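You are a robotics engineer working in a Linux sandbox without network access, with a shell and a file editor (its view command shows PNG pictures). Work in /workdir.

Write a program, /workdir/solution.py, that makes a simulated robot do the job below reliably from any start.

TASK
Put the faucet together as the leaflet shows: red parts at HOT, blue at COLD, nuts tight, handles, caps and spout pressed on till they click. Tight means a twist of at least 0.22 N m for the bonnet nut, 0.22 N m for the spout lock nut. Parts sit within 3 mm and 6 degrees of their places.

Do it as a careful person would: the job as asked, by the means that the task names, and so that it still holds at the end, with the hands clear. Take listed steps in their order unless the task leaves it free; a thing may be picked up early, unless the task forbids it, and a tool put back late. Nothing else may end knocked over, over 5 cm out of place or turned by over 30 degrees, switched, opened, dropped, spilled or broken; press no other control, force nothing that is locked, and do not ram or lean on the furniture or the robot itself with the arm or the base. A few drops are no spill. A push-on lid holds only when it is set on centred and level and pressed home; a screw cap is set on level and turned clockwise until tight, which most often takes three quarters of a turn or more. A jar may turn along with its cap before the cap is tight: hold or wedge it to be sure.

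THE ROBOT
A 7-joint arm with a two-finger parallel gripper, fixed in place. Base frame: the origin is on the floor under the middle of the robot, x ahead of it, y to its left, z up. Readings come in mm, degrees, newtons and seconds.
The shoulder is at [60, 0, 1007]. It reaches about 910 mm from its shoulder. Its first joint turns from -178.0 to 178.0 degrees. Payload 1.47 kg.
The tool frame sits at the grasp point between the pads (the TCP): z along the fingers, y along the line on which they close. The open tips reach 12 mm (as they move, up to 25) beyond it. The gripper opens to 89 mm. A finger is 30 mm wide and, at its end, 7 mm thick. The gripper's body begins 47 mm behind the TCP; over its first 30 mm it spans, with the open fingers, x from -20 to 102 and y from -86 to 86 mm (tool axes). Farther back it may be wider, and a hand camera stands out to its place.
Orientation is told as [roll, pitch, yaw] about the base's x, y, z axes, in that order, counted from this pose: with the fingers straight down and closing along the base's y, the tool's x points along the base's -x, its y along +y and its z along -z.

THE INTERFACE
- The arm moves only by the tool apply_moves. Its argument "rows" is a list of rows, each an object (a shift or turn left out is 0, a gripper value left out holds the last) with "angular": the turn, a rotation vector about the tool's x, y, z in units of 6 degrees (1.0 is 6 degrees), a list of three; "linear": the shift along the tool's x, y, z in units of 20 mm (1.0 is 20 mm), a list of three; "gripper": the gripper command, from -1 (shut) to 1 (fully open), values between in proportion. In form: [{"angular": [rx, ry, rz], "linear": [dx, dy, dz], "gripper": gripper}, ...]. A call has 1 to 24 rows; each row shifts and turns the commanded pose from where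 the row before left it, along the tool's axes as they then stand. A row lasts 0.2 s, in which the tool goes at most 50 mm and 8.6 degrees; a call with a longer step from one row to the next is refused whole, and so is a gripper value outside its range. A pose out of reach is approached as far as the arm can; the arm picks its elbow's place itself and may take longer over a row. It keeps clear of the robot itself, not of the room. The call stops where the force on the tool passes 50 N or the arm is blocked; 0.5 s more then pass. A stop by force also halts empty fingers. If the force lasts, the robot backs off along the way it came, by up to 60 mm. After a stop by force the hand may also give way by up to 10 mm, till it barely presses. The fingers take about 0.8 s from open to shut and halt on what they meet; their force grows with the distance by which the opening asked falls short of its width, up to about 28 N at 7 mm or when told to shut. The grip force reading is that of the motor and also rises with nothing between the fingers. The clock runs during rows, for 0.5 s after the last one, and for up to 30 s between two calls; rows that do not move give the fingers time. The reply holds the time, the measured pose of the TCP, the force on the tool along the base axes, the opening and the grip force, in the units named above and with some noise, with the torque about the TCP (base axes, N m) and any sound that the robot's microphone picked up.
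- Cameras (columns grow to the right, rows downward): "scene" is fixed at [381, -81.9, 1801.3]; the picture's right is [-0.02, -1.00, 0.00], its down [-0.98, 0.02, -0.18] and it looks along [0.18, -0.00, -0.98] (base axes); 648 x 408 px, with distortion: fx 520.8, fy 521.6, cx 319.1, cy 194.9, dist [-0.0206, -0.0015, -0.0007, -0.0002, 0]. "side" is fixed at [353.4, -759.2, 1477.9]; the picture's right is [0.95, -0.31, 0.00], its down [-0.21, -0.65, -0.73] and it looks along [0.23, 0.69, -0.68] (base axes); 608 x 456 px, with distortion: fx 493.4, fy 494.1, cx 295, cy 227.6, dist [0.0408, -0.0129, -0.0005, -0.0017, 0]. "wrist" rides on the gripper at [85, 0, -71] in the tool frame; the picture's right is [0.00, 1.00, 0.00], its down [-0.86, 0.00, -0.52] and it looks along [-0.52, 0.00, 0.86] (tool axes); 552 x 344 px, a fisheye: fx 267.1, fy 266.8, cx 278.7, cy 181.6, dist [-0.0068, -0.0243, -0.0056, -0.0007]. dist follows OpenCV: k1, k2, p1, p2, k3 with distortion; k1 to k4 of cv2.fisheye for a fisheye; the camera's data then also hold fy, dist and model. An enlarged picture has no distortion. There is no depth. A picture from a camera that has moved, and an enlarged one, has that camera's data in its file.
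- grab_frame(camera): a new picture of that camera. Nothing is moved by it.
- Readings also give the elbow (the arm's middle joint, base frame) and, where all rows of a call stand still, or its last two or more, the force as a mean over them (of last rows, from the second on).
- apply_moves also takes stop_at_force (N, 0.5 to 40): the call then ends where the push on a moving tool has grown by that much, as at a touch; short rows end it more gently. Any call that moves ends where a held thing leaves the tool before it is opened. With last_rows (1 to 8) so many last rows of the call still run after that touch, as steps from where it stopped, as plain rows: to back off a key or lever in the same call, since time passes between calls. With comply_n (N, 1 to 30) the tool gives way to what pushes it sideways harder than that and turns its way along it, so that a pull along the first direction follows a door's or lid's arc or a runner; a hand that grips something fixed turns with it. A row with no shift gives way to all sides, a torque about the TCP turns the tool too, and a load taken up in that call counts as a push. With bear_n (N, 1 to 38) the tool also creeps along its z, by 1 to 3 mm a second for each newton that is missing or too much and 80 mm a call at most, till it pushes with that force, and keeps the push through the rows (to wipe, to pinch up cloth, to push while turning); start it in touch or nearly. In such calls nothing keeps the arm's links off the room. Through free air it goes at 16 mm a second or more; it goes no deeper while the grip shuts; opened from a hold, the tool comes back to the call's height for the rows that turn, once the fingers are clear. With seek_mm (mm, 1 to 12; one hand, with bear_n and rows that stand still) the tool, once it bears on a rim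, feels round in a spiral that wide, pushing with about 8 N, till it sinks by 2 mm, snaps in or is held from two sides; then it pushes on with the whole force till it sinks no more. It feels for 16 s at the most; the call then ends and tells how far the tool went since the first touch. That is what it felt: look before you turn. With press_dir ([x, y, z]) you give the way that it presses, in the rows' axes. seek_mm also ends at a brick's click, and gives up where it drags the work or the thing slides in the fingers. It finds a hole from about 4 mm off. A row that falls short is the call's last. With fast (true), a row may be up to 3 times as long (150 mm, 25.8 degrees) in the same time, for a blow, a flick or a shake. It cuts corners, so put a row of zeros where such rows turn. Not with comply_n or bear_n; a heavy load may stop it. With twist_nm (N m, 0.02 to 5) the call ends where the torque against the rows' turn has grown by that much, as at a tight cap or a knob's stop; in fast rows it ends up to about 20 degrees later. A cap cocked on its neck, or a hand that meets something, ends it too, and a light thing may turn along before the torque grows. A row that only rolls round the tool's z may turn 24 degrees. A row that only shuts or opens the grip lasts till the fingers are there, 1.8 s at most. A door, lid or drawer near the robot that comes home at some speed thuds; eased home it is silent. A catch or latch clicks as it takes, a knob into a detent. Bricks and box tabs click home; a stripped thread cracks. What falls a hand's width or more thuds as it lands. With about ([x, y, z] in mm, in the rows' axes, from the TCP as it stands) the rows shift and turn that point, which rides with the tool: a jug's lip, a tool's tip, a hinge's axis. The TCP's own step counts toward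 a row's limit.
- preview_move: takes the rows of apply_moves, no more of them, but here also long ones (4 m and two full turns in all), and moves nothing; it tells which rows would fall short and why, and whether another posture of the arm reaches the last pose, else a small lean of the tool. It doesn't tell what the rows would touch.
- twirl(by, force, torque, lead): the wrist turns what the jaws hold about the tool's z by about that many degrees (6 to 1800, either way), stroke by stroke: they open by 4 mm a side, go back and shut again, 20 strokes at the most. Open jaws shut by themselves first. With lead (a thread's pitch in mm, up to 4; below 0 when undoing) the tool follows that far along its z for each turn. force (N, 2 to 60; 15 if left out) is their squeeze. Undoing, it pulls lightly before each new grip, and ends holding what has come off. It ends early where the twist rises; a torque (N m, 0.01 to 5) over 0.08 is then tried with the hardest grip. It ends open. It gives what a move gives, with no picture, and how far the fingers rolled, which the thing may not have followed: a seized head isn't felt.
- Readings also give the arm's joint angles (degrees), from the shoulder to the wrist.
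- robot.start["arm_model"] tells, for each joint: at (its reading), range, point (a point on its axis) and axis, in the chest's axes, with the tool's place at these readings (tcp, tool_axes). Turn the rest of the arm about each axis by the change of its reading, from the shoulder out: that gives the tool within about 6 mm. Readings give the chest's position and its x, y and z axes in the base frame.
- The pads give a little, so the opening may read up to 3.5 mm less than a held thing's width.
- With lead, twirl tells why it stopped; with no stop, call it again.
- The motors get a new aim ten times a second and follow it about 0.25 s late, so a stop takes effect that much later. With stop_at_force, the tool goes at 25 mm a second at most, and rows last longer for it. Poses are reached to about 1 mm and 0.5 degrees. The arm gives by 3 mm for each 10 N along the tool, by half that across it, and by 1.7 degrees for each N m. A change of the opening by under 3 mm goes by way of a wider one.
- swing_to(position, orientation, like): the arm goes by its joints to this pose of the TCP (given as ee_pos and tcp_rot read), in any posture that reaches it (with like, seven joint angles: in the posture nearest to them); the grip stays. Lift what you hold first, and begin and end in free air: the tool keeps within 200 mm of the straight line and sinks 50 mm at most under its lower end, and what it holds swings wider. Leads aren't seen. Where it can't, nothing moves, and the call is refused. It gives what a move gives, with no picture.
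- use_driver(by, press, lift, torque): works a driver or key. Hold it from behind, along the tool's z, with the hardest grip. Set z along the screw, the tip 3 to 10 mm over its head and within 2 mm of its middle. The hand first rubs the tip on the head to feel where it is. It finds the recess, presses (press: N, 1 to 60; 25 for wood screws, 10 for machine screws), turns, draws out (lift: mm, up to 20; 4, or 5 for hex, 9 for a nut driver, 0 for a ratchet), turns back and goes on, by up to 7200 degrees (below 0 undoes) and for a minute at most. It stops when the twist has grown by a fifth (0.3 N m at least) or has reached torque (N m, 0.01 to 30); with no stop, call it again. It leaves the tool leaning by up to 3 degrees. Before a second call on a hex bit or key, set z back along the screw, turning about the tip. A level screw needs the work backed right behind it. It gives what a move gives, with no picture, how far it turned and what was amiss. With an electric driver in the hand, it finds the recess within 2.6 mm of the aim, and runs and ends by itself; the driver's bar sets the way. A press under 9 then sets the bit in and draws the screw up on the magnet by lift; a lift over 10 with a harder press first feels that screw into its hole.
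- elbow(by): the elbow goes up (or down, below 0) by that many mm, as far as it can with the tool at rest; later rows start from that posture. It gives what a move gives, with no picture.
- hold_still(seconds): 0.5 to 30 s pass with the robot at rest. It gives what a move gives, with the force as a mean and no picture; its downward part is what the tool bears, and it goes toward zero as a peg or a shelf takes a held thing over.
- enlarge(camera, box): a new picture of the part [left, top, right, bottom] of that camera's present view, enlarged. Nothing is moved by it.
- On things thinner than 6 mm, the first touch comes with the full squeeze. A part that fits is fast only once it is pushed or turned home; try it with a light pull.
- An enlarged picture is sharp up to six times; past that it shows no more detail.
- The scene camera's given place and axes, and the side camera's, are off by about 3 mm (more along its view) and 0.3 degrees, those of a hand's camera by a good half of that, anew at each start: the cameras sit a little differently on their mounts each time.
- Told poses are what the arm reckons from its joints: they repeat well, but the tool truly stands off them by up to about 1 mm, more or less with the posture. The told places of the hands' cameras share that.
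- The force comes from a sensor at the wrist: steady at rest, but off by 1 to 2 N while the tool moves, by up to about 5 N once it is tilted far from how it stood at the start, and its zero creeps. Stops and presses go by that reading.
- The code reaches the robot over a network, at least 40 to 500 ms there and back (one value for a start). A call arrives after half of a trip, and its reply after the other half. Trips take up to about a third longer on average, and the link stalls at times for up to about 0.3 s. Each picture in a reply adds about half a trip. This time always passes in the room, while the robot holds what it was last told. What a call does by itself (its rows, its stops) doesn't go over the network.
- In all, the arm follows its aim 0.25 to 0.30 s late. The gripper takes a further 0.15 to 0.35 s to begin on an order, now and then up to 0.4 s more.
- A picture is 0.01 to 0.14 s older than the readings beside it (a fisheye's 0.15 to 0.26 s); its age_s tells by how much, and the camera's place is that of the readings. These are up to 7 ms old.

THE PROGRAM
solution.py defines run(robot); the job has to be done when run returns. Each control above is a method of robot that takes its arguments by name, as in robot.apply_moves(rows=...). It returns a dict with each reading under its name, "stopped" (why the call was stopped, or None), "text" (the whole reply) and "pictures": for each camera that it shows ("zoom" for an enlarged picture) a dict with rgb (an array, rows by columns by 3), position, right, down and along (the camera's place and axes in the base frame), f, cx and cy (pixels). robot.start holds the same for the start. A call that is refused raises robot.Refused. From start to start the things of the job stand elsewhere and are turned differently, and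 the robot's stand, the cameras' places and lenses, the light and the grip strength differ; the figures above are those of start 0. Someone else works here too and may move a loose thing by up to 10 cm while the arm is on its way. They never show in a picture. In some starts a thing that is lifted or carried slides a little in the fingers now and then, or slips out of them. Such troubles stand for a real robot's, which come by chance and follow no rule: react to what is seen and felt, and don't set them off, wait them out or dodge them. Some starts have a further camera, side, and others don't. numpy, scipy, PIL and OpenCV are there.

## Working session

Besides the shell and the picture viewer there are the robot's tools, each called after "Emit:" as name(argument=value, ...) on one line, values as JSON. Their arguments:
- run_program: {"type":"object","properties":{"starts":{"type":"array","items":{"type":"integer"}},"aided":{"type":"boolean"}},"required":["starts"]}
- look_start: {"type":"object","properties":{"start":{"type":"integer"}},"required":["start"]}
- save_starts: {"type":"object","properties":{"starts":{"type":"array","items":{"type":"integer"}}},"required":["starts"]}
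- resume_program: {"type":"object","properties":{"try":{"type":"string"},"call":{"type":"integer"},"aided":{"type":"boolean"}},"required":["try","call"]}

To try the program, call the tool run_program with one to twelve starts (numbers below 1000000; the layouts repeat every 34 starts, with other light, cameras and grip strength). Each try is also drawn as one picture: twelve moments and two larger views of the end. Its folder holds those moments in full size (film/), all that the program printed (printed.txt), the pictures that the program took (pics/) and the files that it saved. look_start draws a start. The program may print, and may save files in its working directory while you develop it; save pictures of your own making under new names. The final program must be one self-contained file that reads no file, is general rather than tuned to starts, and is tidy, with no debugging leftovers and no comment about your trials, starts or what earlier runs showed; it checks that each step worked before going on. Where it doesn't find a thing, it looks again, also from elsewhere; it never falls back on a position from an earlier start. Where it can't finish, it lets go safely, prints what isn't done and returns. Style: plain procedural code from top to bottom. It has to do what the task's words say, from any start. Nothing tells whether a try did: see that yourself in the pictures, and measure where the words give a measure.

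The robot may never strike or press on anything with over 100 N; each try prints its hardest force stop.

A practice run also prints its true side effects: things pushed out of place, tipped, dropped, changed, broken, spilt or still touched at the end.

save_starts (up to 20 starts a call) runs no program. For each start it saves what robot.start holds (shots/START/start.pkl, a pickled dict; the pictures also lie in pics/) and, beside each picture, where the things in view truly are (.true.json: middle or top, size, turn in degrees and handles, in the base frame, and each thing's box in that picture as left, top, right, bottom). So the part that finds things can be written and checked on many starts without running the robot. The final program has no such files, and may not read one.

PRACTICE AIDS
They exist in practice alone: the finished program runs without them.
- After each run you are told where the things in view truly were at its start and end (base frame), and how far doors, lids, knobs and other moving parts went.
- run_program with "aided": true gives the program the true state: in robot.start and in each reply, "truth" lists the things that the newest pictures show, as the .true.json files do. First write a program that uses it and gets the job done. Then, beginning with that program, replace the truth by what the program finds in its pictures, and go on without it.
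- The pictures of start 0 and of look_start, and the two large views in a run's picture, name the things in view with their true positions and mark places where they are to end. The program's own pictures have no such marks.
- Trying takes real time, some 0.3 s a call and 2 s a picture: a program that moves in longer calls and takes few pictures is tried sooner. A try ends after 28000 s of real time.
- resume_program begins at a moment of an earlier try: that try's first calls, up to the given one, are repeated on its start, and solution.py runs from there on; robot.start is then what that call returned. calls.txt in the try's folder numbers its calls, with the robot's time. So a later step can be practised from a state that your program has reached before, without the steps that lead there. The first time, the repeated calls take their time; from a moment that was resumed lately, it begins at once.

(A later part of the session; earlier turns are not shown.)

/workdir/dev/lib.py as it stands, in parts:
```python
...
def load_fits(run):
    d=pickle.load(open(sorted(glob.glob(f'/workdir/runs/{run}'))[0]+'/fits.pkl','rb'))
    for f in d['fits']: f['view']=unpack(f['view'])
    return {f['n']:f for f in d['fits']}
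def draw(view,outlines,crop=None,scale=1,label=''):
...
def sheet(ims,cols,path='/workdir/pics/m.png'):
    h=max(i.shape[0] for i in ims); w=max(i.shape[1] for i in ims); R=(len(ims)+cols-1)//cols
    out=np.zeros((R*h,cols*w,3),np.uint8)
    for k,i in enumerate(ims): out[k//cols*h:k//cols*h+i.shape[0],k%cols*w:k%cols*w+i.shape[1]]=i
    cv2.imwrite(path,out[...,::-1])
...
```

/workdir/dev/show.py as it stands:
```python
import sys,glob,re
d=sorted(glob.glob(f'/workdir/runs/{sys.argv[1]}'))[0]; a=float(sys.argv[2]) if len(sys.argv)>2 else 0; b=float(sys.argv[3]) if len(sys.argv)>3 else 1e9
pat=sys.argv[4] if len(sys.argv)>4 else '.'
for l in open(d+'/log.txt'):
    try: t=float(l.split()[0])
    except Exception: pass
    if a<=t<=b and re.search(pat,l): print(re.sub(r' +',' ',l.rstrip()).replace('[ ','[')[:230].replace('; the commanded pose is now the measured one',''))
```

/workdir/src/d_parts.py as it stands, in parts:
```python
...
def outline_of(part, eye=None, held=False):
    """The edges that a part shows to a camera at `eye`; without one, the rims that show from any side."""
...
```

Emit:
run_program(starts=[34,47,43,35,44,45,46,37,39,40])

```text
start 34: the program ran to its end; ended at 1163 s after 347 calls; force stops 0; side effects: none; picture: runs/031_start34/film.png
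truly, at the start (base frame, mm): base ring middle [546.0, 157.0, 744.0], turned 176.0 degrees; base ring middle [531.0, -110.0, 744.0], turned 157.0 degrees; base ring middle [511.0, -378.0, 744.0], turned -83.0 degrees; red cartridge middle [775.0, 166.0, 771.0], turned -51.0 degrees; tall trim bell middle [711.0, 184.0, 757.0], turned 176.0 degrees; blue cartridge middle [597.0, 3.0, 771.0], turned -56.0 degrees; tall trim bell middle [596.0, -370.0, 757.0], turned -165.0 degrees; low spout collar middle [539.0, 75.0, 751.0], turned 132.0 degrees; lift rod middle [775.0, 130.0, 805.0], turned -90.0 degrees; bonnet nut middle [534.0, -4.0, 751.0], turned 22.0 degrees; cross handle middle [644.0, 62.0, 753.0], turned -177.0 degrees; red index cap middle [624.0, -45.0, 747.0], turned -93.0 degrees; bonnet nut middle [515.0, -250.0, 751.0], turned 155.0 degrees; cross handle middle [600.0, -223.0, 753.0], turned -1.0 degrees; blue index cap middle [599.0, -150.0, 747.0], turned -21.0 degrees; spout lock nut middle [615.0, -94.0, 746.0], turned 163.0 degrees
truly, at the end (base frame, mm): base ring middle [716.0, -120.0, 802.0], turned 148.0 degrees; base ring middle [715.0, -19.0, 802.0], turned 168.0 degrees; base ring middle [715.0, -222.0, 802.0], turned -61.0 degrees; red cartridge middle [714.0, -19.0, 829.0], turned -67.0 degrees; tall trim bell middle [715.0, -18.0, 823.0], turned 159.0 degrees; blue cartridge middle [715.0, -222.0, 829.0], turned -76.0 degrees; tall trim bell middle [714.0, -223.0, 823.0], turned -148.0 degrees; low spout collar middle [716.0, -120.0, 817.0], turned 113.0 degrees; lift rod middle [752.0, -120.0, 813.0], turned -110.0 degrees; bonnet nut middle [715.0, -19.0, 823.0], turned -3.0 degrees; cross handle middle [715.0, -19.0,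 859.0], turned 179.0 degrees; red index cap middle [715.0, -19.0, 874.0], turned -89.0 degrees; bonnet nut middle [715.0, -222.0, 823.0], turned 144.0 degrees; cross handle middle [715.0, -222.0, 859.0], turned 1.0 degrees; blue index cap middle [715.0, -222.0, 874.0], turned -23.0 degrees; spout lock nut middle [715.0, -120.0, 812.0], turned 149.0 degrees
bell at COLD: the bell is not where it was
The faucet is put together.

start 47: the program ran to its end; ended at 934 s after 335 calls; force stops 0; side effects: none; picture: runs/031_start47/film.png
truly, at the start (base frame, mm): base ring middle [294.0, 242.0, 744.0], turned -59.0 degrees; base ring middle [441.0, 181.0, 744.0], turned 21.0 degrees; base ring middle [576.0, -16.0, 744.0], turned 178.0 degrees; red cartridge middle [396.0, 280.0, 771.0], turned 57.0 degrees; tall trim bell middle [405.0, 433.0, 757.0], turned -54.0 degrees; blue cartridge middle [326.0, 372.0, 771.0], turned 111.0 degrees; tall trim bell middle [517.0, 46.0, 757.0], turned 54.0 degrees; low spout collar middle [509.0, 227.0, 751.0], turned -42.0 degrees; lift rod middle [421.0, 534.0, 805.0], turned -45.0 degrees; bonnet nut middle [372.0, 217.0, 751.0], turned 30.0 degrees; cross handle middle [264.0, 410.0, 753.0], turned -58.0 degrees; red index cap middle [426.0, 338.0, 747.0], turned -148.0 degrees; bonnet nut middle [475.0, 110.0, 751.0], turned -44.0 degrees; cross handle middle [573.0, 107.0, 753.0], turned -53.0 degrees; blue index cap middle [523.0, 141.0, 747.0], turned -111.0 degrees; spout lock nut middle [454.0, 267.0, 746.0], turned -45.0 degrees
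truly, at the end (base frame, mm): base ring middle [555.0, 315.0, 802.0], turned -73.0 degrees; base ring middle [483.0, 387.0, 802.0], turned 37.0 degrees; base ring middle [627.0, 243.0, 802.0], turned -158.0 degrees; red cartridge middle [484.0, 386.0, 829.0], turned 60.0 degrees; tall trim bell middle [483.0, 387.0, 823.0], turned -62.0 degrees; blue cartridge middle [627.0, 243.0, 829.0], turned 79.0 degrees; tall trim bell middle [626.0, 243.0, 823.0], turned 72.0 degrees; low spout collar middle [556.0, 316.0, 817.0], turned -37.0 degrees; lift rod middle [582.0, 343.0, 813.0], turned -68.0 degrees; bonnet nut middle [483.0, 387.0, 823.0], turned 22.0 degrees; cross handle middle [483.0, 387.0, 859.0], turned -46.0 degrees; red index cap middle [483.0, 387.0, 874.0], turned -149.0 degrees; bonnet nut middle [627.0, 243.0, 823.0], turned -57.0 degrees; cross handle middle [627.0, 243.0, 859.0], turned -45.0 degrees; blue index cap middle [627.0, 243.0, 874.0], turned -105.0 degrees; spout lock nut middle [555.0, 315.0, 812.0], turned -57.0 degrees
The faucet is put together.

start 43: the program ran to its end; ended at 976 s after 369 calls; force stops 0; side effects: none; picture: runs/031_start43/film.png
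truly, at the start (base frame, mm): base ring middle [484.0, 377.0, 744.0], turned -70.0 degrees; base ring middle [515.0, 202.0, 744.0], turned 71.0 degrees; base ring middle [743.0, 66.0, 744.0], turned -148.0 degrees; red cartridge middle [453.0, 572.0, 771.0], turned -102.0 degrees; tall trim bell middle [317.0, 406.0, 757.0], turned 120.0 degrees; blue cartridge middle [570.0, 337.0, 771.0], turned 126.0 degrees; tall trim bell middle [651.0, 95.0, 757.0], turned 169.0 degrees; low spout collar middle [632.0, 246.0, 751.0], turned 26.0 degrees; lift rod middle [527.0, 569.0, 805.0], turned -45.0 degrees; bonnet nut middle [386.0, 320.0, 751.0], turned 142.0 degrees; cross handle middle [421.0, 429.0, 753.0], turned -137.0 degrees; red index cap middle [427.0, 347.0, 747.0], turned -47.0 degrees; bonnet nut middle [580.0, 128.0, 751.0], turned -149.0 degrees; cross handle middle [714.0, 156.0, 753.0], turned -62.0 degrees; blue index cap middle [683.0, 212.0, 747.0], turned 23.0 degrees; spout lock nut middle [541.0, 288.0, 746.0], turned -109.0 degrees
truly, at the end (base frame, mm): base ring middle [590.0, 422.0, 802.0], turned -74.0 degrees; base ring middle [662.0, 350.0, 802.0], turned 78.0 degrees; base ring middle [733.0, 279.0, 802.0], turned -132.0 degrees; red cartridge middle [589.0, 421.0, 829.0], turned -119.0 degrees; tall trim bell middle [590.0, 423.0, 823.0], turned 101.0 degrees; blue cartridge middle [733.0, 279.0, 829.0], turned -20.0 degrees; tall trim bell middle [733.0, 277.0, 823.0], turned 47.0 degrees; low spout collar middle [662.0, 350.0, 817.0], turned 34.0 degrees; lift rod middle [687.0, 377.0, 813.0], turned -65.0 degrees; bonnet nut middle [589.0, 422.0, 823.0], turned 121.0 degrees; cross handle middle [589.0, 422.0, 859.0], turned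 -138.0 degrees; red index cap middle [589.0, 422.0, 874.0], turned -52.0 degrees; bonnet nut middle [733.0, 278.0, 823.0], turned 64.0 degrees; cross handle middle [733.0, 278.0, 859.0], turned -136.0 degrees; blue index cap middle [733.0, 278.0, 874.0], turned 26.0 degrees; spout lock nut middle [661.0, 350.0, 812.0], turned -121.0 degrees
The faucet is put together.

start 35: the program ran to its end; ended at 953 s after 359 calls; force stops 0; side effects: none; picture: runs/031_start35/film.png
truly, at the start (base frame, mm): base ring middle [413.0, 325.0, 744.0], turned 40.0 degrees; base ring middle [521.0, 208.0, 744.0], turned -51.0 degrees; base ring middle [774.0, 96.0, 744.0], turned -7.0 degrees; red cartridge middle [455.0, 578.0, 771.0], turned -14.0 degrees; tall trim bell middle [340.0, 445.0, 757.0], turned -37.0 degrees; blue cartridge middle [505.0, 467.0, 771.0], turned -27.0 degrees; tall trim bell middle [659.0, 78.0, 757.0], turned 40.0 degrees; low spout collar middle [608.0, 234.0, 751.0], turned 43.0 degrees; lift rod middle [527.0, 569.0, 805.0], turned -45.0 degrees; bonnet nut middle [446.0, 251.0, 751.0], turned -32.0 degrees; cross handle middle [455.0, 401.0, 753.0], turned -43.0 degrees; red index cap middle [497.0, 325.0, 747.0], turned -69.0 degrees; bonnet nut middle [566.0, 149.0, 751.0], turned 166.0 degrees; cross handle middle [706.0, 159.0, 753.0], turned 93.0 degrees; blue index cap middle [647.0, 195.0, 747.0], turned -38.0 degrees; spout lock nut middle [559.0, 311.0, 746.0], turned -9.0 degrees
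truly, at the end (base frame, mm): base ring middle [590.0, 422.0, 802.0], turned 30.0 degrees; base ring middle [661.0, 350.0, 802.0], turned -39.0 degrees; base ring middle [733.0, 277.0, 802.0], turned 8.0 degrees; red cartridge middle [590.0, 422.0, 829.0], turned -31.0 degrees; tall trim bell middle [590.0, 422.0, 823.0], turned -65.0 degrees; blue cartridge middle [733.0, 278.0, 829.0], turned 174.0 degrees; tall trim bell middle [732.0, 279.0, 823.0], turned -170.0 degrees; low spout collar middle [661.0, 350.0, 817.0], turned 50.0 degrees; lift rod middle [527.0, 569.0, 805.0], turned -45.0 degrees; bonnet nut middle [589.0, 422.0, 823.0], turned -42.0 degrees; cross handle middle [589.0, 422.0, 859.0], turned -45.0 degrees; red index cap middle [511.0, 319.0, 748.0], turned 118.0 degrees; bonnet nut middle [733.0, 278.0, 823.0], turned 17.0 degrees; cross handle middle [733.0, 278.0, 859.0], turned 45.0 degrees; blue index cap middle [647.0, 195.0, 747.0], turned -38.0 degrees; spout lock nut middle [661.0, 350.0, 812.0], turned -21.0 degrees
bell at HOT: the bell has shifted in the fingers
red cap at HOT: the cap is not where it was
red cap at HOT: the cap is not where it was
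red cap at HOT: the cap is not where it was
red cap at HOT: the cap is not where it was
red cap at HOT: the cap is not where it was
red cap at HOT: the cap is not where it was
Not done: red cap at HOT; blue cap at COLD; rod in its hole; spout on the middle post

start 44: the program ran to its end; ended at 1011 s after 363 calls; force stops 0; side effects: none; picture: runs/031_start44/film.png
truly, at the start (base frame, mm): base ring middle [322.0, 264.0, 744.0], turned -45.0 degrees; base ring middle [459.0, 120.0, 744.0], turned -45.0 degrees; base ring middle [711.0, 13.0, 744.0], turned 32.0 degrees; red cartridge middle [264.0, 293.0, 771.0], turned 178.0 degrees; tall trim bell middle [238.0, 350.0, 757.0], turned 35.0 degrees; blue cartridge middle [418.0, 534.0, 771.0], turned -55.0 degrees; tall trim bell middle [611.0, -3.0, 757.0], turned -26.0 degrees; low spout collar middle [532.0, 167.0, 751.0], turned -120.0 degrees; lift rod middle [456.0, 499.0, 805.0], turned -45.0 degrees; bonnet nut middle [370.0, 195.0, 751.0], turned -106.0 degrees; cross handle middle [387.0, 319.0, 753.0], turned 43.0 degrees; red index cap middle [441.0, 245.0, 747.0], turned -9.0 degrees; bonnet nut middle [512.0, 59.0, 751.0], turned 177.0 degrees; cross handle middle [653.0, 76.0, 753.0], turned -60.0 degrees; blue index cap middle [612.0, 130.0, 747.0], turned 65.0 degrees; spout lock nut middle [476.0, 205.0, 746.0], turned -43.0 degrees
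truly, at the end (base frame, mm): base ring middle [519.0, 351.0, 802.0], turned -51.0 degrees; base ring middle [591.0, 279.0, 802.0], turned -35.0 degrees; base ring middle [662.0, 207.0, 802.0], turned 49.0 degrees; red cartridge middle [519.0, 351.0, 829.0], turned 161.0 degrees; tall trim bell middle [520.0, 351.0, 823.0], turned 13.0 degrees; blue cartridge middle [663.0, 208.0, 829.0], turned -92.0 degrees; tall trim bell middle [663.0, 207.0, 823.0], turned -1.0 degrees; low spout collar middle [591.0, 279.0, 817.0], turned -112.0 degrees; lift rod middle [617.0, 306.0, 813.0], turned -68.0 degrees; bonnet nut middle [519.0, 351.0, 823.0], turned -120.0 degrees; cross handle middle [519.0, 351.0, 859.0], turned 45.0 degrees; red index cap middle [519.0, 351.0, 874.0], turned -5.0 degrees; bonnet nut middle [662.0, 207.0, 823.0], turned 178.0 degrees; cross handle middle [662.0, 208.0, 859.0], turned -45.0 degrees; blue index cap middle [662.0, 207.0, 874.0], turned 69.0 degrees; spout lock nut middle [590.0, 279.0, 812.0], turned -52.0 degrees
ring at HOT: the ring is not in the fingers
The faucet is put together.

start 45: the program ran to its end; ended at 970 s after 368 calls; force stops 0; side effects: none; picture: runs/031_start45/film.png
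truly, at the start (base frame, mm): base ring middle [240.0, 261.0, 744.0], turned -39.0 degrees; base ring middle [358.0, 125.0, 744.0], turned -97.0 degrees; base ring middle [634.0, 23.0, 744.0], turned 133.0 degrees; red cartridge middle [332.0, 301.0, 771.0], turned -173.0 degrees; tall trim bell middle [178.0, 319.0, 757.0], turned -151.0 degrees; blue cartridge middle [249.0, 445.0, 771.0], turned 164.0 degrees; tall trim bell middle [486.0, 5.0, 757.0], turned -40.0 degrees; low spout collar middle [472.0, 178.0, 751.0], turned -52.0 degrees; lift rod middle [385.0, 499.0, 805.0], turned -45.0 degrees; bonnet nut middle [342.0, 221.0, 751.0], turned -61.0 degrees; cross handle middle [282.0, 360.0, 753.0], turned -119.0 degrees; red index cap middle [364.0, 329.0, 747.0], turned -10.0 degrees; bonnet nut middle [441.0, 83.0, 751.0], turned 95.0 degrees; cross handle middle [564.0, 70.0, 753.0], turned -48.0 degrees; blue index cap middle [520.0, 122.0, 747.0], turned -95.0 degrees; spout lock nut middle [406.0, 269.0, 746.0], turned -54.0 degrees
truly, at the end (base frame, mm): base ring middle [448.0, 352.0, 802.0], turned -58.0 degrees; base ring middle [520.0, 280.0, 802.0], turned -89.0 degrees; base ring middle [591.0, 208.0, 802.0], turned 152.0 degrees; red cartridge middle [448.0, 351.0, 829.0], turned -179.0 degrees; tall trim bell middle [448.0, 351.0, 823.0], turned -178.0 degrees; blue cartridge middle [591.0, 208.0, 829.0], turned 119.0 degrees; tall trim bell middle [591.0, 207.0, 823.0], turned -19.0 degrees; low spout collar middle [520.0, 280.0, 817.0], turned -44.0 degrees; lift rod middle [548.0, 306.0, 813.0], turned -70.0 degrees; bonnet nut middle [448.0, 351.0, 823.0], turned -80.0 degrees; cross handle middle [448.0, 351.0, 859.0], turned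 -135.0 degrees; red index cap middle [448.0, 351.0, 874.0], turned -15.0 degrees; bonnet nut middle [592.0, 208.0, 823.0], turned 80.0 degrees; cross handle middle [592.0, 208.0, 859.0], turned -48.0 degrees; blue index cap middle [592.0, 208.0, 874.0], turned -88.0 degrees; spout lock nut middle [520.0, 279.0, 812.0], turned -67.0 degrees
ring at COLD: the arm was stopped on its way
The faucet is put together.

start 46: the program ran to its end; ended at 1127 s after 422 calls; force stops 0; side effects: none; picture: runs/031_start46/film.png
truly, at the start (base frame, mm): base ring middle [391.0, 452.0, 744.0], turned 123.0 degrees; base ring middle [495.0, 197.0, 744.0], turned -134.0 degrees; base ring middle [722.0, 46.0, 744.0], turned -147.0 degrees; red cartridge middle [410.0, 576.0, 771.0], turned 89.0 degrees; tall trim bell middle [318.0, 399.0, 757.0], turned -67.0 degrees; blue cartridge middle [430.0, 404.0, 771.0], turned 51.0 degrees; tall trim bell middle [606.0, 184.0, 757.0], turned 144.0 degrees; low spout collar middle [578.0, 273.0, 751.0], turned -56.0 degrees; lift rod middle [491.0, 605.0, 805.0], turned -45.0 degrees; bonnet nut middle [417.0, 328.0, 751.0], turned 169.0 degrees; cross handle middle [490.0, 508.0, 753.0], turned 20.0 degrees; red index cap middle [476.0, 378.0, 747.0], turned 145.0 degrees; bonnet nut middle [555.0, 132.0, 751.0], turned -93.0 degrees; cross handle middle [680.0, 122.0, 753.0], turned -24.0 degrees; blue index cap middle [629.0, 241.0, 747.0], turned -60.0 degrees; spout lock nut middle [525.0, 326.0, 746.0], turned 70.0 degrees
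truly, at the end (base frame, mm): base ring middle [555.0, 458.0, 802.0], turned 111.0 degrees; base ring middle [626.0, 385.0, 802.0], turned -124.0 degrees; base ring middle [698.0, 314.0, 802.0], turned -124.0 degrees; red cartridge middle [553.0, 457.0, 829.0], turned 73.0 degrees; tall trim bell middle [555.0, 458.0, 823.0], turned -82.0 degrees; blue cartridge middle [698.0, 313.0, 829.0], turned -74.0 degrees; tall trim bell middle [699.0, 313.0, 823.0], turned 47.0 degrees; low spout collar middle [626.0, 385.0, 817.0], turned -49.0 degrees; lift rod middle [652.0, 412.0, 813.0], turned -64.0 degrees; bonnet nut middle [554.0, 457.0, 823.0], turned 149.0 degrees; cross handle middle [554.0, 457.0, 859.0], turned 45.0 degrees; red index cap middle [554.0, 457.0, 874.0], turned 144.0 degrees; bonnet nut middle [698.0, 314.0, 823.0], turned 140.0 degrees; cross handle middle [698.0, 314.0, 859.0], turned -45.0 degrees; blue index cap middle [698.0, 314.0, 874.0], turned -57.0 degrees; spout lock nut middle [626.0, 385.0, 812.0], turned 57.0 degrees
spout on the middle post: the spout has shifted in the fingers
spout on the middle post: the spout has shifted in the fingers
spout on the middle post: the spout has shifted in the fingers
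spout on the middle post: the spout has shifted in the fingers
spout on the middle post: the spout has shifted in the fingers
spout on the middle post: the spout has shifted in the fingers
Not done: spout on the middle post

start 37: the program ran to its end; ended at 1324 s after 572 calls; force stops 0; side effects: faucet rod on the floor; picture: runs/031_start37/film.png
truly, at the start (base frame, mm): base ring middle [253.0, 283.0, 744.0], turned -88.0 degrees; base ring middle [461.0, 116.0, 744.0], turned -45.0 degrees; base ring middle [741.0, -34.0, 744.0], turned -113.0 degrees; red cartridge middle [384.0, 160.0, 771.0], turned 119.0 degrees; tall trim bell middle [376.0, 276.0, 757.0], turned 140.0 degrees; blue cartridge middle [534.0, 572.0, 771.0], turned -165.0 degrees; tall trim bell middle [568.0, -2.0, 757.0], turned 32.0 degrees; low spout collar middle [532.0, 167.0, 751.0], turned -21.0 degrees; lift rod middle [456.0, 499.0, 805.0], turned -45.0 degrees; bonnet nut middle [420.0, 215.0, 751.0], turned 76.0 degrees; cross handle middle [301.0, 379.0, 753.0], turned 15.0 degrees; red index cap middle [396.0, 344.0, 747.0], turned -177.0 degrees; bonnet nut middle [514.0, 71.0, 751.0], turned -59.0 degrees; cross handle middle [661.0, 70.0, 753.0], turned -44.0 degrees; blue index cap middle [586.0, 97.0, 747.0], turned 48.0 degrees; spout lock nut middle [463.0, 267.0, 746.0], turned -32.0 degrees
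truly, at the end (base frame, mm): base ring middle [591.0, 280.0, 802.0], turned -115.0 degrees; base ring middle [519.0, 352.0, 802.0], turned -24.0 degrees; base ring middle [662.0, 208.0, 802.0], turned -88.0 degrees; red cartridge middle [518.0, 352.0, 829.0], turned 130.0 degrees; tall trim bell middle [519.0, 352.0, 823.0], turned 141.0 degrees; blue cartridge middle [662.0, 208.0, 829.0], turned 162.0 degrees; tall trim bell middle [663.0, 208.0, 823.0], turned 53.0 degrees; low spout collar middle [591.0, 280.0, 817.0], turned -13.0 degrees; lift rod middle [263.0, -16.0, 6.0], turned -56.0 degrees; bonnet nut middle [519.0, 351.0, 823.0], turned 62.0 degrees; cross handle middle [518.0, 352.0, 859.0], turned -47.0 degrees; red index cap middle [519.0, 351.0, 874.0], turned 174.0 degrees; bonnet nut middle [662.0, 208.0, 823.0], turned -65.0 degrees; cross handle middle [662.0, 208.0, 859.0], turned -48.0 degrees; blue index cap middle [662.0, 208.0, 874.0], turned 57.0 degrees; spout lock nut middle [590.0, 279.0, 812.0], turned -50.0 degrees
ring at COLD: the ring did not go on
bonnet nut at COLD: the bonnet nut is not in the fingers
bell at COLD: the bell has shifted in the fingers
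rod in its hole: the arm was stopped on its way
rod in its hole: the rod was not found
rod in its hole: the rod was not found
rod in its hole: the rod was not found
rod in its hole: the rod was not found
rod in its hole: the rod is not where it was
Not done: rod in its hole; spout on the middle post

start 39: the program ran to its end; ended at 1050 s after 331 calls; force stops 0; side effects: none; picture: runs/031_start39/film.png
truly, at the start (base frame, mm): base ring middle [342.0, 509.0, 744.0], turned -179.0 degrees; base ring middle [442.0, 314.0, 744.0], turned 32.0 degrees; base ring middle [677.0, 80.0, 744.0], turned -40.0 degrees; red cartridge middle [521.0, 557.0, 771.0], turned -154.0 degrees; tall trim bell middle [300.0, 422.0, 757.0], turned -48.0 degrees; blue cartridge middle [339.0, 375.0, 771.0], turned 42.0 degrees; tall trim bell middle [709.0, 169.0, 757.0], turned 149.0 degrees; low spout collar middle [603.0, 263.0, 751.0], turned -9.0 degrees; lift rod middle [491.0, 605.0, 805.0], turned -45.0 degrees; bonnet nut middle [346.0, 317.0, 751.0], turned 143.0 degrees; cross handle middle [456.0, 461.0, 753.0], turned 161.0 degrees; red index cap middle [527.0, 394.0, 747.0], turned -30.0 degrees; bonnet nut middle [534.0, 162.0, 751.0], turned 133.0 degrees; cross handle middle [605.0, 126.0, 753.0], turned 18.0 degrees; blue index cap middle [480.0, 267.0, 747.0], turned 142.0 degrees; spout lock nut middle [545.0, 317.0, 746.0], turned 80.0 degrees
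truly, at the end (base frame, mm): base ring middle [626.0, 386.0, 802.0], turned 154.0 degrees; base ring middle [555.0, 458.0, 802.0], turned 36.0 degrees; base ring middle [698.0, 313.0, 802.0], turned -126.0 degrees; red cartridge middle [554.0, 457.0, 829.0], turned -161.0 degrees; tall trim bell middle [555.0, 457.0, 823.0], turned -65.0 degrees; blue cartridge middle [698.0, 313.0, 829.0], turned 120.0 degrees; tall trim bell middle [697.0, 314.0, 823.0], turned 161.0 degrees; low spout collar middle [626.0, 386.0, 817.0], turned -1.0 degrees; lift rod middle [653.0, 411.0, 813.0], turned -65.0 degrees; bonnet nut middle [554.0, 457.0, 823.0], turned 118.0 degrees; cross handle middle [554.0, 457.0, 859.0], turned 135.0 degrees; red index cap middle [554.0, 457.0, 874.0], turned -27.0 degrees; bonnet nut middle [698.0, 314.0, 823.0], turned 13.0 degrees; cross handle middle [698.0, 313.0, 859.0], turned -135.0 degrees; blue index cap middle [698.0, 314.0, 874.0], turned 135.0 degrees; spout lock nut middle [626.0, 385.0, 812.0], turned 66.0 degrees
The faucet is put together.

start 40: the program ran to its end; ended at 1354 s after 524 calls; force stops 0; side effects: none; picture: runs/031_start40/film.png
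truly, at the start (base frame, mm): base ring middle [363.0, 199.0, 744.0], turned -41.0 degrees; base ring middle [489.0, 95.0, 744.0], turned -54.0 degrees; base ring middle [655.0, -122.0, 744.0], turned 45.0 degrees; red cartridge middle [377.0, 282.0, 771.0], turned 131.0 degrees; tall trim bell middle [311.0, 313.0, 757.0], turned 160.0 degrees; blue cartridge middle [487.0, 148.0, 771.0], turned -155.0 degrees; tall trim bell middle [529.0, 202.0, 757.0], turned -116.0 degrees; low spout collar middle [631.0, 67.0, 751.0], turned -37.0 degrees; lift rod middle [491.0, 463.0, 805.0], turned -45.0 degrees; bonnet nut middle [437.0, 169.0, 751.0], turned 112.0 degrees; cross handle middle [444.0, 338.0, 753.0], turned 42.0 degrees; red index cap middle [461.0, 249.0, 747.0], turned -57.0 degrees; bonnet nut middle [527.0, 25.0, 751.0], turned -157.0 degrees; cross handle middle [685.0, -10.0, 753.0], turned -49.0 degrees; blue index cap middle [661.0, 123.0, 747.0], turned -52.0 degrees; spout lock nut middle [586.0, 146.0, 746.0], turned 155.0 degrees
truly, at the end (base frame, mm): base ring middle [554.0, 316.0, 802.0], turned -42.0 degrees; base ring middle [626.0, 244.0, 802.0], turned -44.0 degrees; base ring middle [698.0, 172.0, 802.0], turned 72.0 degrees; red cartridge middle [553.0, 315.0, 829.0], turned 121.0 degrees; tall trim bell middle [698.0, 172.0, 823.0], turned 123.0 degrees; blue cartridge middle [697.0, 172.0, 829.0], turned -154.0 degrees; tall trim bell middle [554.0, 316.0, 823.0], turned -107.0 degrees; low spout collar middle [626.0, 244.0, 817.0], turned -20.0 degrees; lift rod middle [651.0, 271.0, 813.0], turned -67.0 degrees; bonnet nut middle [554.0, 316.0, 823.0], turned 104.0 degrees; cross handle middle [554.0, 316.0, 859.0],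 turned 45.0 degrees; red index cap middle [554.0, 316.0, 874.0], turned -56.0 degrees; bonnet nut middle [698.0, 172.0, 823.0], turned -165.0 degrees; cross handle middle [698.0, 172.0, 859.0], turned -45.0 degrees; blue index cap middle [698.0, 172.0, 874.0], turned -48.0 degrees; spout lock nut middle [626.0, 244.0, 812.0], turned 150.0 degrees
spout on the middle post: the spout did not go on
spout on the middle post: the spout did not go on
spout on the middle post: the spout did not go on
spout on the middle post: the spout did not go on
spout on the middle post: the spout did not go on
spout on the middle post: the spout did not go on
Not done: spout on the middle post
```

```bash
cd /workdir; ctx(){ grep -n '!!' runs/$1/log.txt | head -$2 | tail -$3 | cut -d: -f1 | while read n; do sed -n "$((n-$4)),$((n+1))p" runs/$1/log.txt | sed 's/  */ /g; s/\[ /[/g; s/; the commanded pose is now the measured one//' | cut -c1-210; echo ..; done; }; echo "## 35"; ctx 031_start35 2 2 7; echo "## 44"; ctx 031_start44 1 1 4; echo "## 45"; ctx 031_start45 1 1 4;  echo "## 46"; ctx 031_start46 1 1 11; echo "## 40"; ctx 031_start40 1 1 36
```

```text
## 35
 664 fit 38 look_closely bell at [-161.4 293.1 740. ] d [0.3 -0.2 0. ] rot [0. 0. 0.] share 1.00 n 72
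 672 picked open 44.8 grip 27.8 held [-0.1 0.2 38.2] j [40.6, 27.8, 17.9, 114.9, -13.2, 39.2, 7.5]
 681 fit 39 fitted bell at [-2.9 101.3 873.7] d [0.6 -0.2 0.3] rot [0.1 0.1 0. ] share 0.24 n 70
 681 fit 40 fitted bell at [-4.1 101.2 863.8] d [-0.6 -0.1 0.2] rot [-0. -0.7 0. ] share 0.46 n 70
 681 fit 41 fitted bell at [-1.7 100.8 863.8] d [0.2 0.2 0.3] rot [-0. -0.4 -0. ] share 0.30 n 70
 681 fit 42 fitted bell at [-0.4 100.8 865.9] d [-0.1 0.1 0.2] rot [0.1 -0.3 0. ] share 0.31 n 70
 681 fit 43 fitted bell at [1.2 101.2 876.7] d [-0.2 -0.4 -0.3] rot [-0.1 0.8 -0. ] share 0.43 n 70
 681 !! install Trouble the bell has shifted in the fingers | pose [-3.1 101.3 912.2 -4.4 -0.5] open 43.5
 689 lower 3 gap 20.8 F [0.1 -0.3 -0.1] xy [-160.7 30.9] 
..
 838 settle miss [0.6 0. 0.5 -0.1 0. ] pose [-2.5 -100.2 892.9 -45. 11.9]
 841 ~ ['heard: snap'] F [-0.4 0.5 -0.1] open 46.4 pose [-1.3 -100. 877.9 -45. 11.8]
 841 lower 4 gap 0.5 F [-0.4 0.5 -0.1] xy [1.2 -101.2] click
 844 fit 62 seen_on_mate handle at [0.5 -101.2 846.4] d [0.5 0.4 0.4] rot [0. 0. 0.1] share 0.88 n 112
 844 == STEP red cap at HOT real 797 calls 227
 844 pick cap [-131. 84.2 740. ] pose [-131. 84.4 772.3 -15. 0. ] side 0 slack 14
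 847 fit 63 look_closely cap at [-127.3 83. 740. ] d [-0.3 -0.2 0. ] rot [0. 0. 0.] share 0.42 n 40
 847 !! take Trouble the cap is not where it was | pose [-131.8 83.9 834.6 -14.8 -0.1] open 32.0
 863 survey [('rod', [59, 250, 744], 0.0), ('spout', [56, -249, 748], 0.0), ('cap', [-120, -100, 740], 0.98), ('cap', [-130, 83, 740], 0.95)] missing []
..
## 44
 34 survey [('rod', [60, 251, 744], 0.0), ('spout', [56, -250, 748], 0.0), ('collar', [-121, -38, 740], 0.98), ('bell', [-184, -214, 740], 0.96), ('cap', [-91, -121, 740], 0.96), ('cap', [-130, 82, 740], 0.96),
 34 == STEP ring at HOT real 41 calls 14
 34 pick ring [-200.5 178. 740. ] pose [-200.5 178. 763.1 0. 0. ] side 0 slack 14
 43 fit 3 look_closely ring at [-201.2 178.6 740. ] d [0.2 -0.4 0. ] rot [0. 0. 0.] share 0.97 n 76
 51 !! take Trouble the ring is not in the fingers | pose [-201. 179.4 764.3 -0.4 0.2] open 0.0
 72 survey [('rod', [60, 251, 744], 0.0), ('spout', [56, -250, 748], 0.0), ('collar', [-121, -38, 740], 0.98), ('bell', [-184, -214, 740], 0.97), ('cap', [-91, -122, 740], 0.96), ('cap', [-131, 82, 740], 0.96),
..
## 45
 99 pick ring [-99.6 -262.6 740. ] pose [-100.1 -263.4 763.1 -30. 0. ] side 0 slack 14
 102 fit 9 look_closely ring at [-99.5 -262.5 740. ] d [0.1 0.1 0. ] rot [0. 0. 0.] share 0.91 n 76
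 109 picked open 54.0 grip 27.2 held [-0.1 -1. 23.5] j [-4.3, 35.9, 7.5, 102.6, -6.7, 42.0, -8.1]
 114 ~ ['stopped in row 11: the held thing left the tool'] F [1.2 0.4 0.3] open 0.0 pose [-144.4 -228.1 798.1 -25.6 0. ]
 114 !! install Trouble the arm was stopped on its way | pose [-144.4 -228.1 798.1 -25.6 0. ] open 0.0
 135 survey [('rod', [60, 250, 744], 0.0), ('spout', [56, -250, 748], 0.0), ('lock nut', [-87, 72, 740], 0.98), ('collar', [-105, -39, 740], 0.98), ('cap', [-111, -111, 740], 0.97), ('ring', [-120, -267, 740], 
..
## 46
 1018 ease left -30.5 push [-1.8 0.6 13.7]
 1019 lower 3 gap 26.6 F [-0.6 0.5 1.8] xy [4.4 -0.8] 
 1036 ~ ['the tool went since the first touch: [0.0, -0.3, -2.6]'] F [-0.8 0.2 6. ] open 20.8 pose [-25. 0.2 970.1 1.6 35.1]
 1039 lower 3 gap 24.3 F [0.2 -0.4 -0.1] xy [4. 0.2] 
 1043 lower 16 gap 24.2 F [0.2 -0.1 1.2] xy [6.2 1.7] 
 1044 lower 3 gap 24.0 F [0.1 -0.4 -0.6] xy [2.6 2.4] 
 1046 fit 68 fitted spout at [1.8 0.4 872.6] d [0.5 0. -0.1] rot [0. 0. 0.] share 0.40 n 60
 1046 fit 69 fitted spout at [2.2 0.2 862.6] d [3.4 0.2 1.4] rot [-0.1 1.5 0. ] share 0.29 n 59
 1046 fit 70 fitted spout at [1.2 0.3 876.3] d [2.4 0.1 1.1] rot [-0.1 1.4 0. ] share 0.46 n 59
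 1046 fit 71 fitted spout at [2. 0.2 864.6] d [3.2 0.2 1.3] rot [-0.1 1.5 0. ] share 0.36 n 59
 1046 fit 72 fitted spout at [1.3 0.3 874.5] d [2.6 0.1 1.1] rot [-0.1 1.4 0. ] share 0.43 n 58
 1046 !! install Trouble the spout has shifted in the fingers | pose [-23.3 0.2 991.3 -0. 32.5] open 20.8
 1049 == STEP spout on the middle post real 1149 calls 322
..
## 40
 976 pick rod [60.9 250. 744. ] pose [60.9 250.3 872.5 -0. 0. ] side 0 slack 14
 980 fit 67 look_closely rod at [61. 249.7 744. ] d [0.1 -0.3 0. ] rot [0. 0. 0.] share 0.93 n 58
 987 picked open 14.8 grip 27.7 held [-0.5 0.3 128.7] j [35.2, 38.0, 16.2, 80.5, -11.2, 62.9, 8.4]
 999 fit 68 fitted rod at [39. 1.5 811.1] d [0.2 -0.7 -0.4] rot [0.3 -0.5 0. ] share 0.93 n 89
 999 fit 69 measure_mate hole at [38.3 0.1 798. ] d [0.3 0.1 0. ] rot [0. 0. 0.] share 1.00 n 24
 1002 settle miss [0.2 -0.2 -0.1 -0. 0.3] pose [37. 0.3 927.8 -22.7 0.7]
 1007 lower 4 gap 0.4 F [-0.6 0. 0.1] xy [39. 0.1] 
 1010 fit 70 seen_on_mate rod at [36.3 1.7 751.9] d [0.3 -0.3 -0.1] rot [0. 0. 0.] share 0.85 n 60
 1010 == STEP spout on the middle post real 1000 calls 282
 1010 pick spout [54.4 -250. 748. ] pose [33.6 -249.6 868.7 -0.4 30. ] side 0 slack 14
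 1013 fit 71 look_closely spout at [54.3 -249.9 748. ] d [-0.1 0.1 0. ] rot [0. 0. 0.] share 0.99 n 76
 1021 picked open 20.7 grip 27.4 held [-41.8 0.3 114.9] j [-9.2, 55.3, 20.3, 62.4, 6.8, 42.3, -49.1]
 1030 ease left 0.4 push [-0.5 -0.2 -3.2]
 1041 fit 72 fitted spout at [-3.6 0.4 872.3] d [-1.8 -0.2 -0.8] rot [-0.2 -1.4 0. ] share 0.59 n 59
 1041 fit 73 fitted spout at [7.4 -0.6 864. ] d [1.8 0.7 0.3] rot [-0.1 1.4 -0. ] share 0.78 n 60
 1041 fit 74 fitted spout at [7.3 -0.6 866. ] d [1.7 0.7 0.2] rot [-0.1 1.3 -0. ] share 0.80 n 60
 1041 fit 75 fitted spout at [7.3 -0.6 867.9] d [1.6 0.8 0.3] rot [-0.2 1.2 -0. ] share 0.80 n 60
 1041 fit 76 fitted spout at [7.2 -0.6 869.8] d [1.5 0.8 0.3] rot [-0.2 1.1 -0. ] share 0.78 n 60
 1044 settle miss [-0.1 -0.1 0.9 -0.3 -0.1] pose [-17.5 1.1 988.6 -0.3 24.3]
 1046 lower 4 gap 20.6 F [-0.9 -0.4 -2. ] xy [0.1 0.7] 
 1049 lower 11 gap 20.7 F [-0.7 0.3 -2. ] xy [1.3 -1. ] 
 1050 lower 3 gap 20.6 F [-1.2 0.2 -1.5] xy [-1.2 -0.5] 
 1056 ease left -24.8 push [-0.4 0.6 12.4]
 1057 lower 3 gap 20.7 F [-1.7 0.3 -0.8] xy [4.5 -1.8] 
 1075 ~ ['the tool went since the first touch: [0.6, 0.3, -3.0]'] F [-1. 0.6 4.7] open 20.7 pose [-13.7 0.1 974.1 1.5 25.8]
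 1078 lower 3 gap 17.8 F [-0.6 -0.6 -1.3] xy [5.8 -0.9] 
 1081 lower 16 gap 17.6 F [-1.4 -0.1 -1.4] xy [9.7 0. ] 
 1083 lower 3 gap 17.6 F [-0.6 -0.1 -1.6] xy [10.5 0.1] 
 1085 fit 77 fitted spout at [-1.1 -0.1 872.4] d [-1. -0.1 -0.8] rot [-0.1 -0.9 -0. ] share 0.88 n 60
 1090 settle miss [0.9 -0.5 1.1 0.3 0. ] pose [-18.2 1. 988.1 -0.3 25.2]
 1093 lower 4 gap -5.1 F [-0.4 0.1 -2.7] xy [0. -0.7] 
 1096 fit 78 fitted spout at [-1.1 0.8 872.6] d [-0.8 -0.3 -0.9] rot [0.2 -0.7 -0. ] share 0.85 n 60
 1100 settle miss [-0.2 -0. 0.1 0.2 -0.1] pose [-18.8 0.7 987.3 -0.3 25.9]
 1103 lower 4 gap 16.6 F [-0.7 0.1 -2.5] xy [0.4 -0. ] 
 1108 lower 11 gap -4.9 F [-0.8 0.3 -2.8] xy [1.3 0.1] 
 1109 lower 3 gap -5.4 F [-0.5 -1.1 -3.3] xy [0.5 0.8] 
 1112 !! install Trouble the spout did not go on | pose [-18.4 1. 1001. -0.7 25.7] open 20.7
 1115 == STEP spout on the middle post real 1092 calls 328
..
```

```bash
cd /workdir; python3 dev/show.py 031_start46 985 1020 | cut -c1-160; echo; python3 dev/show.py 031_start40 1112 1400 'lower|ease|snap|!!' | cut -c1-100 | head -24; cat > /tmp/a.py <<'E'
exec(open('/workdir/dev/lib.py').read())
ims=[]
for run,ns in (('031_start35',(39,63)),('031_start46',(63,68)),('031_start40',(72,77)),('031_start47',None),('031_start43',None)):
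    F=load_fits(run)
    for n in ns or [[k for k,f in F.items() if f['who']=='fitted' and f['part'].kind=='spout'][0]]:
        f=F[n]; v=f['view']; p=f['part']; print(run,n,f['who'],p.kind,p.foot,f['seen'].foot,f['share'])
        ims.append(draw(v,[outline_of(p,v.eye,True)],scale=480/max(v.rgb.shape),label=f'{run[-7:]} {n} {f["who"]}'))
sheet(ims,4)
E
python3 /tmp/a.py
```

```text
 991 ~ ['the tool went since the first touch: [-0.3, 0.4, -2.8]'] F [-0.8 0.9 5.7] open 20.8 pose [-20.9 0.9 973.6 0.9 33.3]
 994 lower 3 gap 26.3 F [0.1 0.3 -0.2] xy [5.2 0.3]
 998 lower 16 gap 26.5 F [0.4 -0.1 1.5] xy [7.7 0.9]
 999 lower 3 gap 26.3 F [0.1 0. -0.7] xy [4.6 0.7]
 1001 fit 63 fitted spout at [-0.3 0.7 871.9] d [0. 0.2 -0.5] rot [0. -1.2 0. ] share 0.61 n 59
 1001 fit 64 fitted spout at [-2.5 0.1 861.7] d [0.7 0.8 -0.1] rot [-0.2 -0.4 -0. ] share 0.47 n 60
 1001 fit 65 fitted spout at [-0.6 0.8 875.9] d [0.2 0.1 -0.4] rot [-0. -1.1 0. ] share 0.58 n 59
 1001 fit 66 fitted spout at [-0.5 0.8 873.8] d [0.2 0.2 -0.3] rot [0.1 -1.1 0. ] share 0.55 n 58
 1001 fit 67 fitted spout at [-2.6 0.5 863.8] d [0.7 0.4 -0.2] rot [-0.2 -0.5 -0. ] share 0.59 n 59
 1005 settle miss [-0.7 0. 0.9 0.1 0.3] pose [-24.8 0.5 978.5 -0.2 32.5]
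 1007 lower 4 gap 26.4 F [0.4 0.1 -1.1] xy [0.2 -0.1]
 1010 lower 11 gap 26.3 F [-0. 0.7 1.3] xy [1.1 -0.2]
 1011 lower 3 gap 26.4 F [0.4 0.4 -0.4] xy [0.8 -0.3]
 1018 ease left -30.5 push [-1.8 0.6 13.7]
 1019 lower 3 gap 26.6 F [-0.6 0.5 1.8] xy [4.4 -0.8]

 1112 !! install Trouble the spout did not go on | pose [-18.4 1. 1001. -0.7 25.7] open 20.7
 1123 lower 4 gap 17.6 F [-0.7 0. -2.5] xy [-0. -1.4]
 1129 lower 11 gap -4.8 F [-0.8 0.1 -2.6] xy [1.3 -0.1]
 1130 lower 3 gap -4.6 F [-1.5 1.2 -2.3] xy [1.1 -0.5]
 1140 lower 4 gap 16.8 F [-0.6 -0.1 -2.6] xy [0.1 0.1]
 1145 lower 11 gap -5.6 F [-0.8 0.1 -2.3] xy [0.2 1.1]
 1146 lower 3 gap -5.5 F [-0.9 0.5 -2.9] xy [0.3 -0.4]
 1156 lower 4 gap 17.7 F [-1.3 0.5 -2. ] xy [0.2 -1.5]
 1162 lower 11 gap -5.3 F [-0.9 0.2 -2.4] xy [0. 0.3]
 1163 lower 3 gap -5.3 F [-0.8 0.1 -2.6] xy [-0.3 0.2]
 1166 !! install Trouble the spout did not go on | pose [-21.3 1. 998.2 -0.1 27.9] open 20.7
 1178 lower 4 gap 17.6 F [-0.4 -0.2 -2.6] xy [0.2 0. ]
 1183 lower 11 gap -6.2 F [-0.6 0.1 -2.7] xy [-1.7 0.3]
 1184 lower 3 gap -4.3 F [-0.5 0.1 -2.7] xy [-1.2 0.5]
 1195 lower 4 gap -5.5 F [-0.7 -0.1 -2.5] xy [-0.2 -0.2]
 1204 lower 4 gap -5.8 F [-0.8 0.2 -2.7] xy [0.4 0.2]
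 1207 !! install Trouble the spout did not go on | pose [-20.2 0.3 997. -0.1 27.7] open 20.7
 1220 lower 4 gap -4.9 F [-0.8 0. -2.5] xy [0.8 0.7]
 1230 lower 4 gap 19.5 F [-0.7 0. -2.6] xy [1. -0.3]
 1236 lower 11 gap -6.6 F [-0.5 -0.2 -2.4] xy [-0. 0.8]
 1238 lower 3 gap -4.2 F [-0.8 0.1 -2.6] xy [-0.4 -0. ]
 1245 lower 4 gap 20.7 F [-0.6 0.1 -2.4] xy [1.4 -0.1]
 1251 lower 11 gap -5.8 F [-0.7 0.3 -2.4] xy [1.3 -0.2]
 1252 lower 3 gap -5.7 F [-0.7 0.3 -2.7] xy [1.2 -0.3]
031_start35 39 fitted bell [ -3.53 101.11 874.  ] [ -2.94 101.3  873.65] 0.24285714285714285
031_start35 63 look_closely cap [-127.     83.22  740.  ] [-127.31   82.97  740.  ] 0.425
031_start46 63 fitted spout [ -0.1    0.94 871.47] [ -0.33   0.72 871.89] 0.6101694915254238
031_start46 68 fitted spout [  1.46   0.45 872.26] [  1.84   0.43 872.63] 0.4
031_start40 72 fitted spout [ -1.65   0.19 872.46] [ -3.62   0.41 872.3 ] 0.5932203389830508
031_start40 77 fitted spout [  0.17  -0.28 872.1 ] [ -1.08  -0.13 872.43] 0.8833333333333333
031_start47 61 fitted spout [  0.1    0.23 871.5 ] [  0.44   0.23 871.65] 0.85
031_start43 69 fitted spout [ -0.09   0.48 872.5 ] [ -1.64   0.58 872.17] 0.45
```

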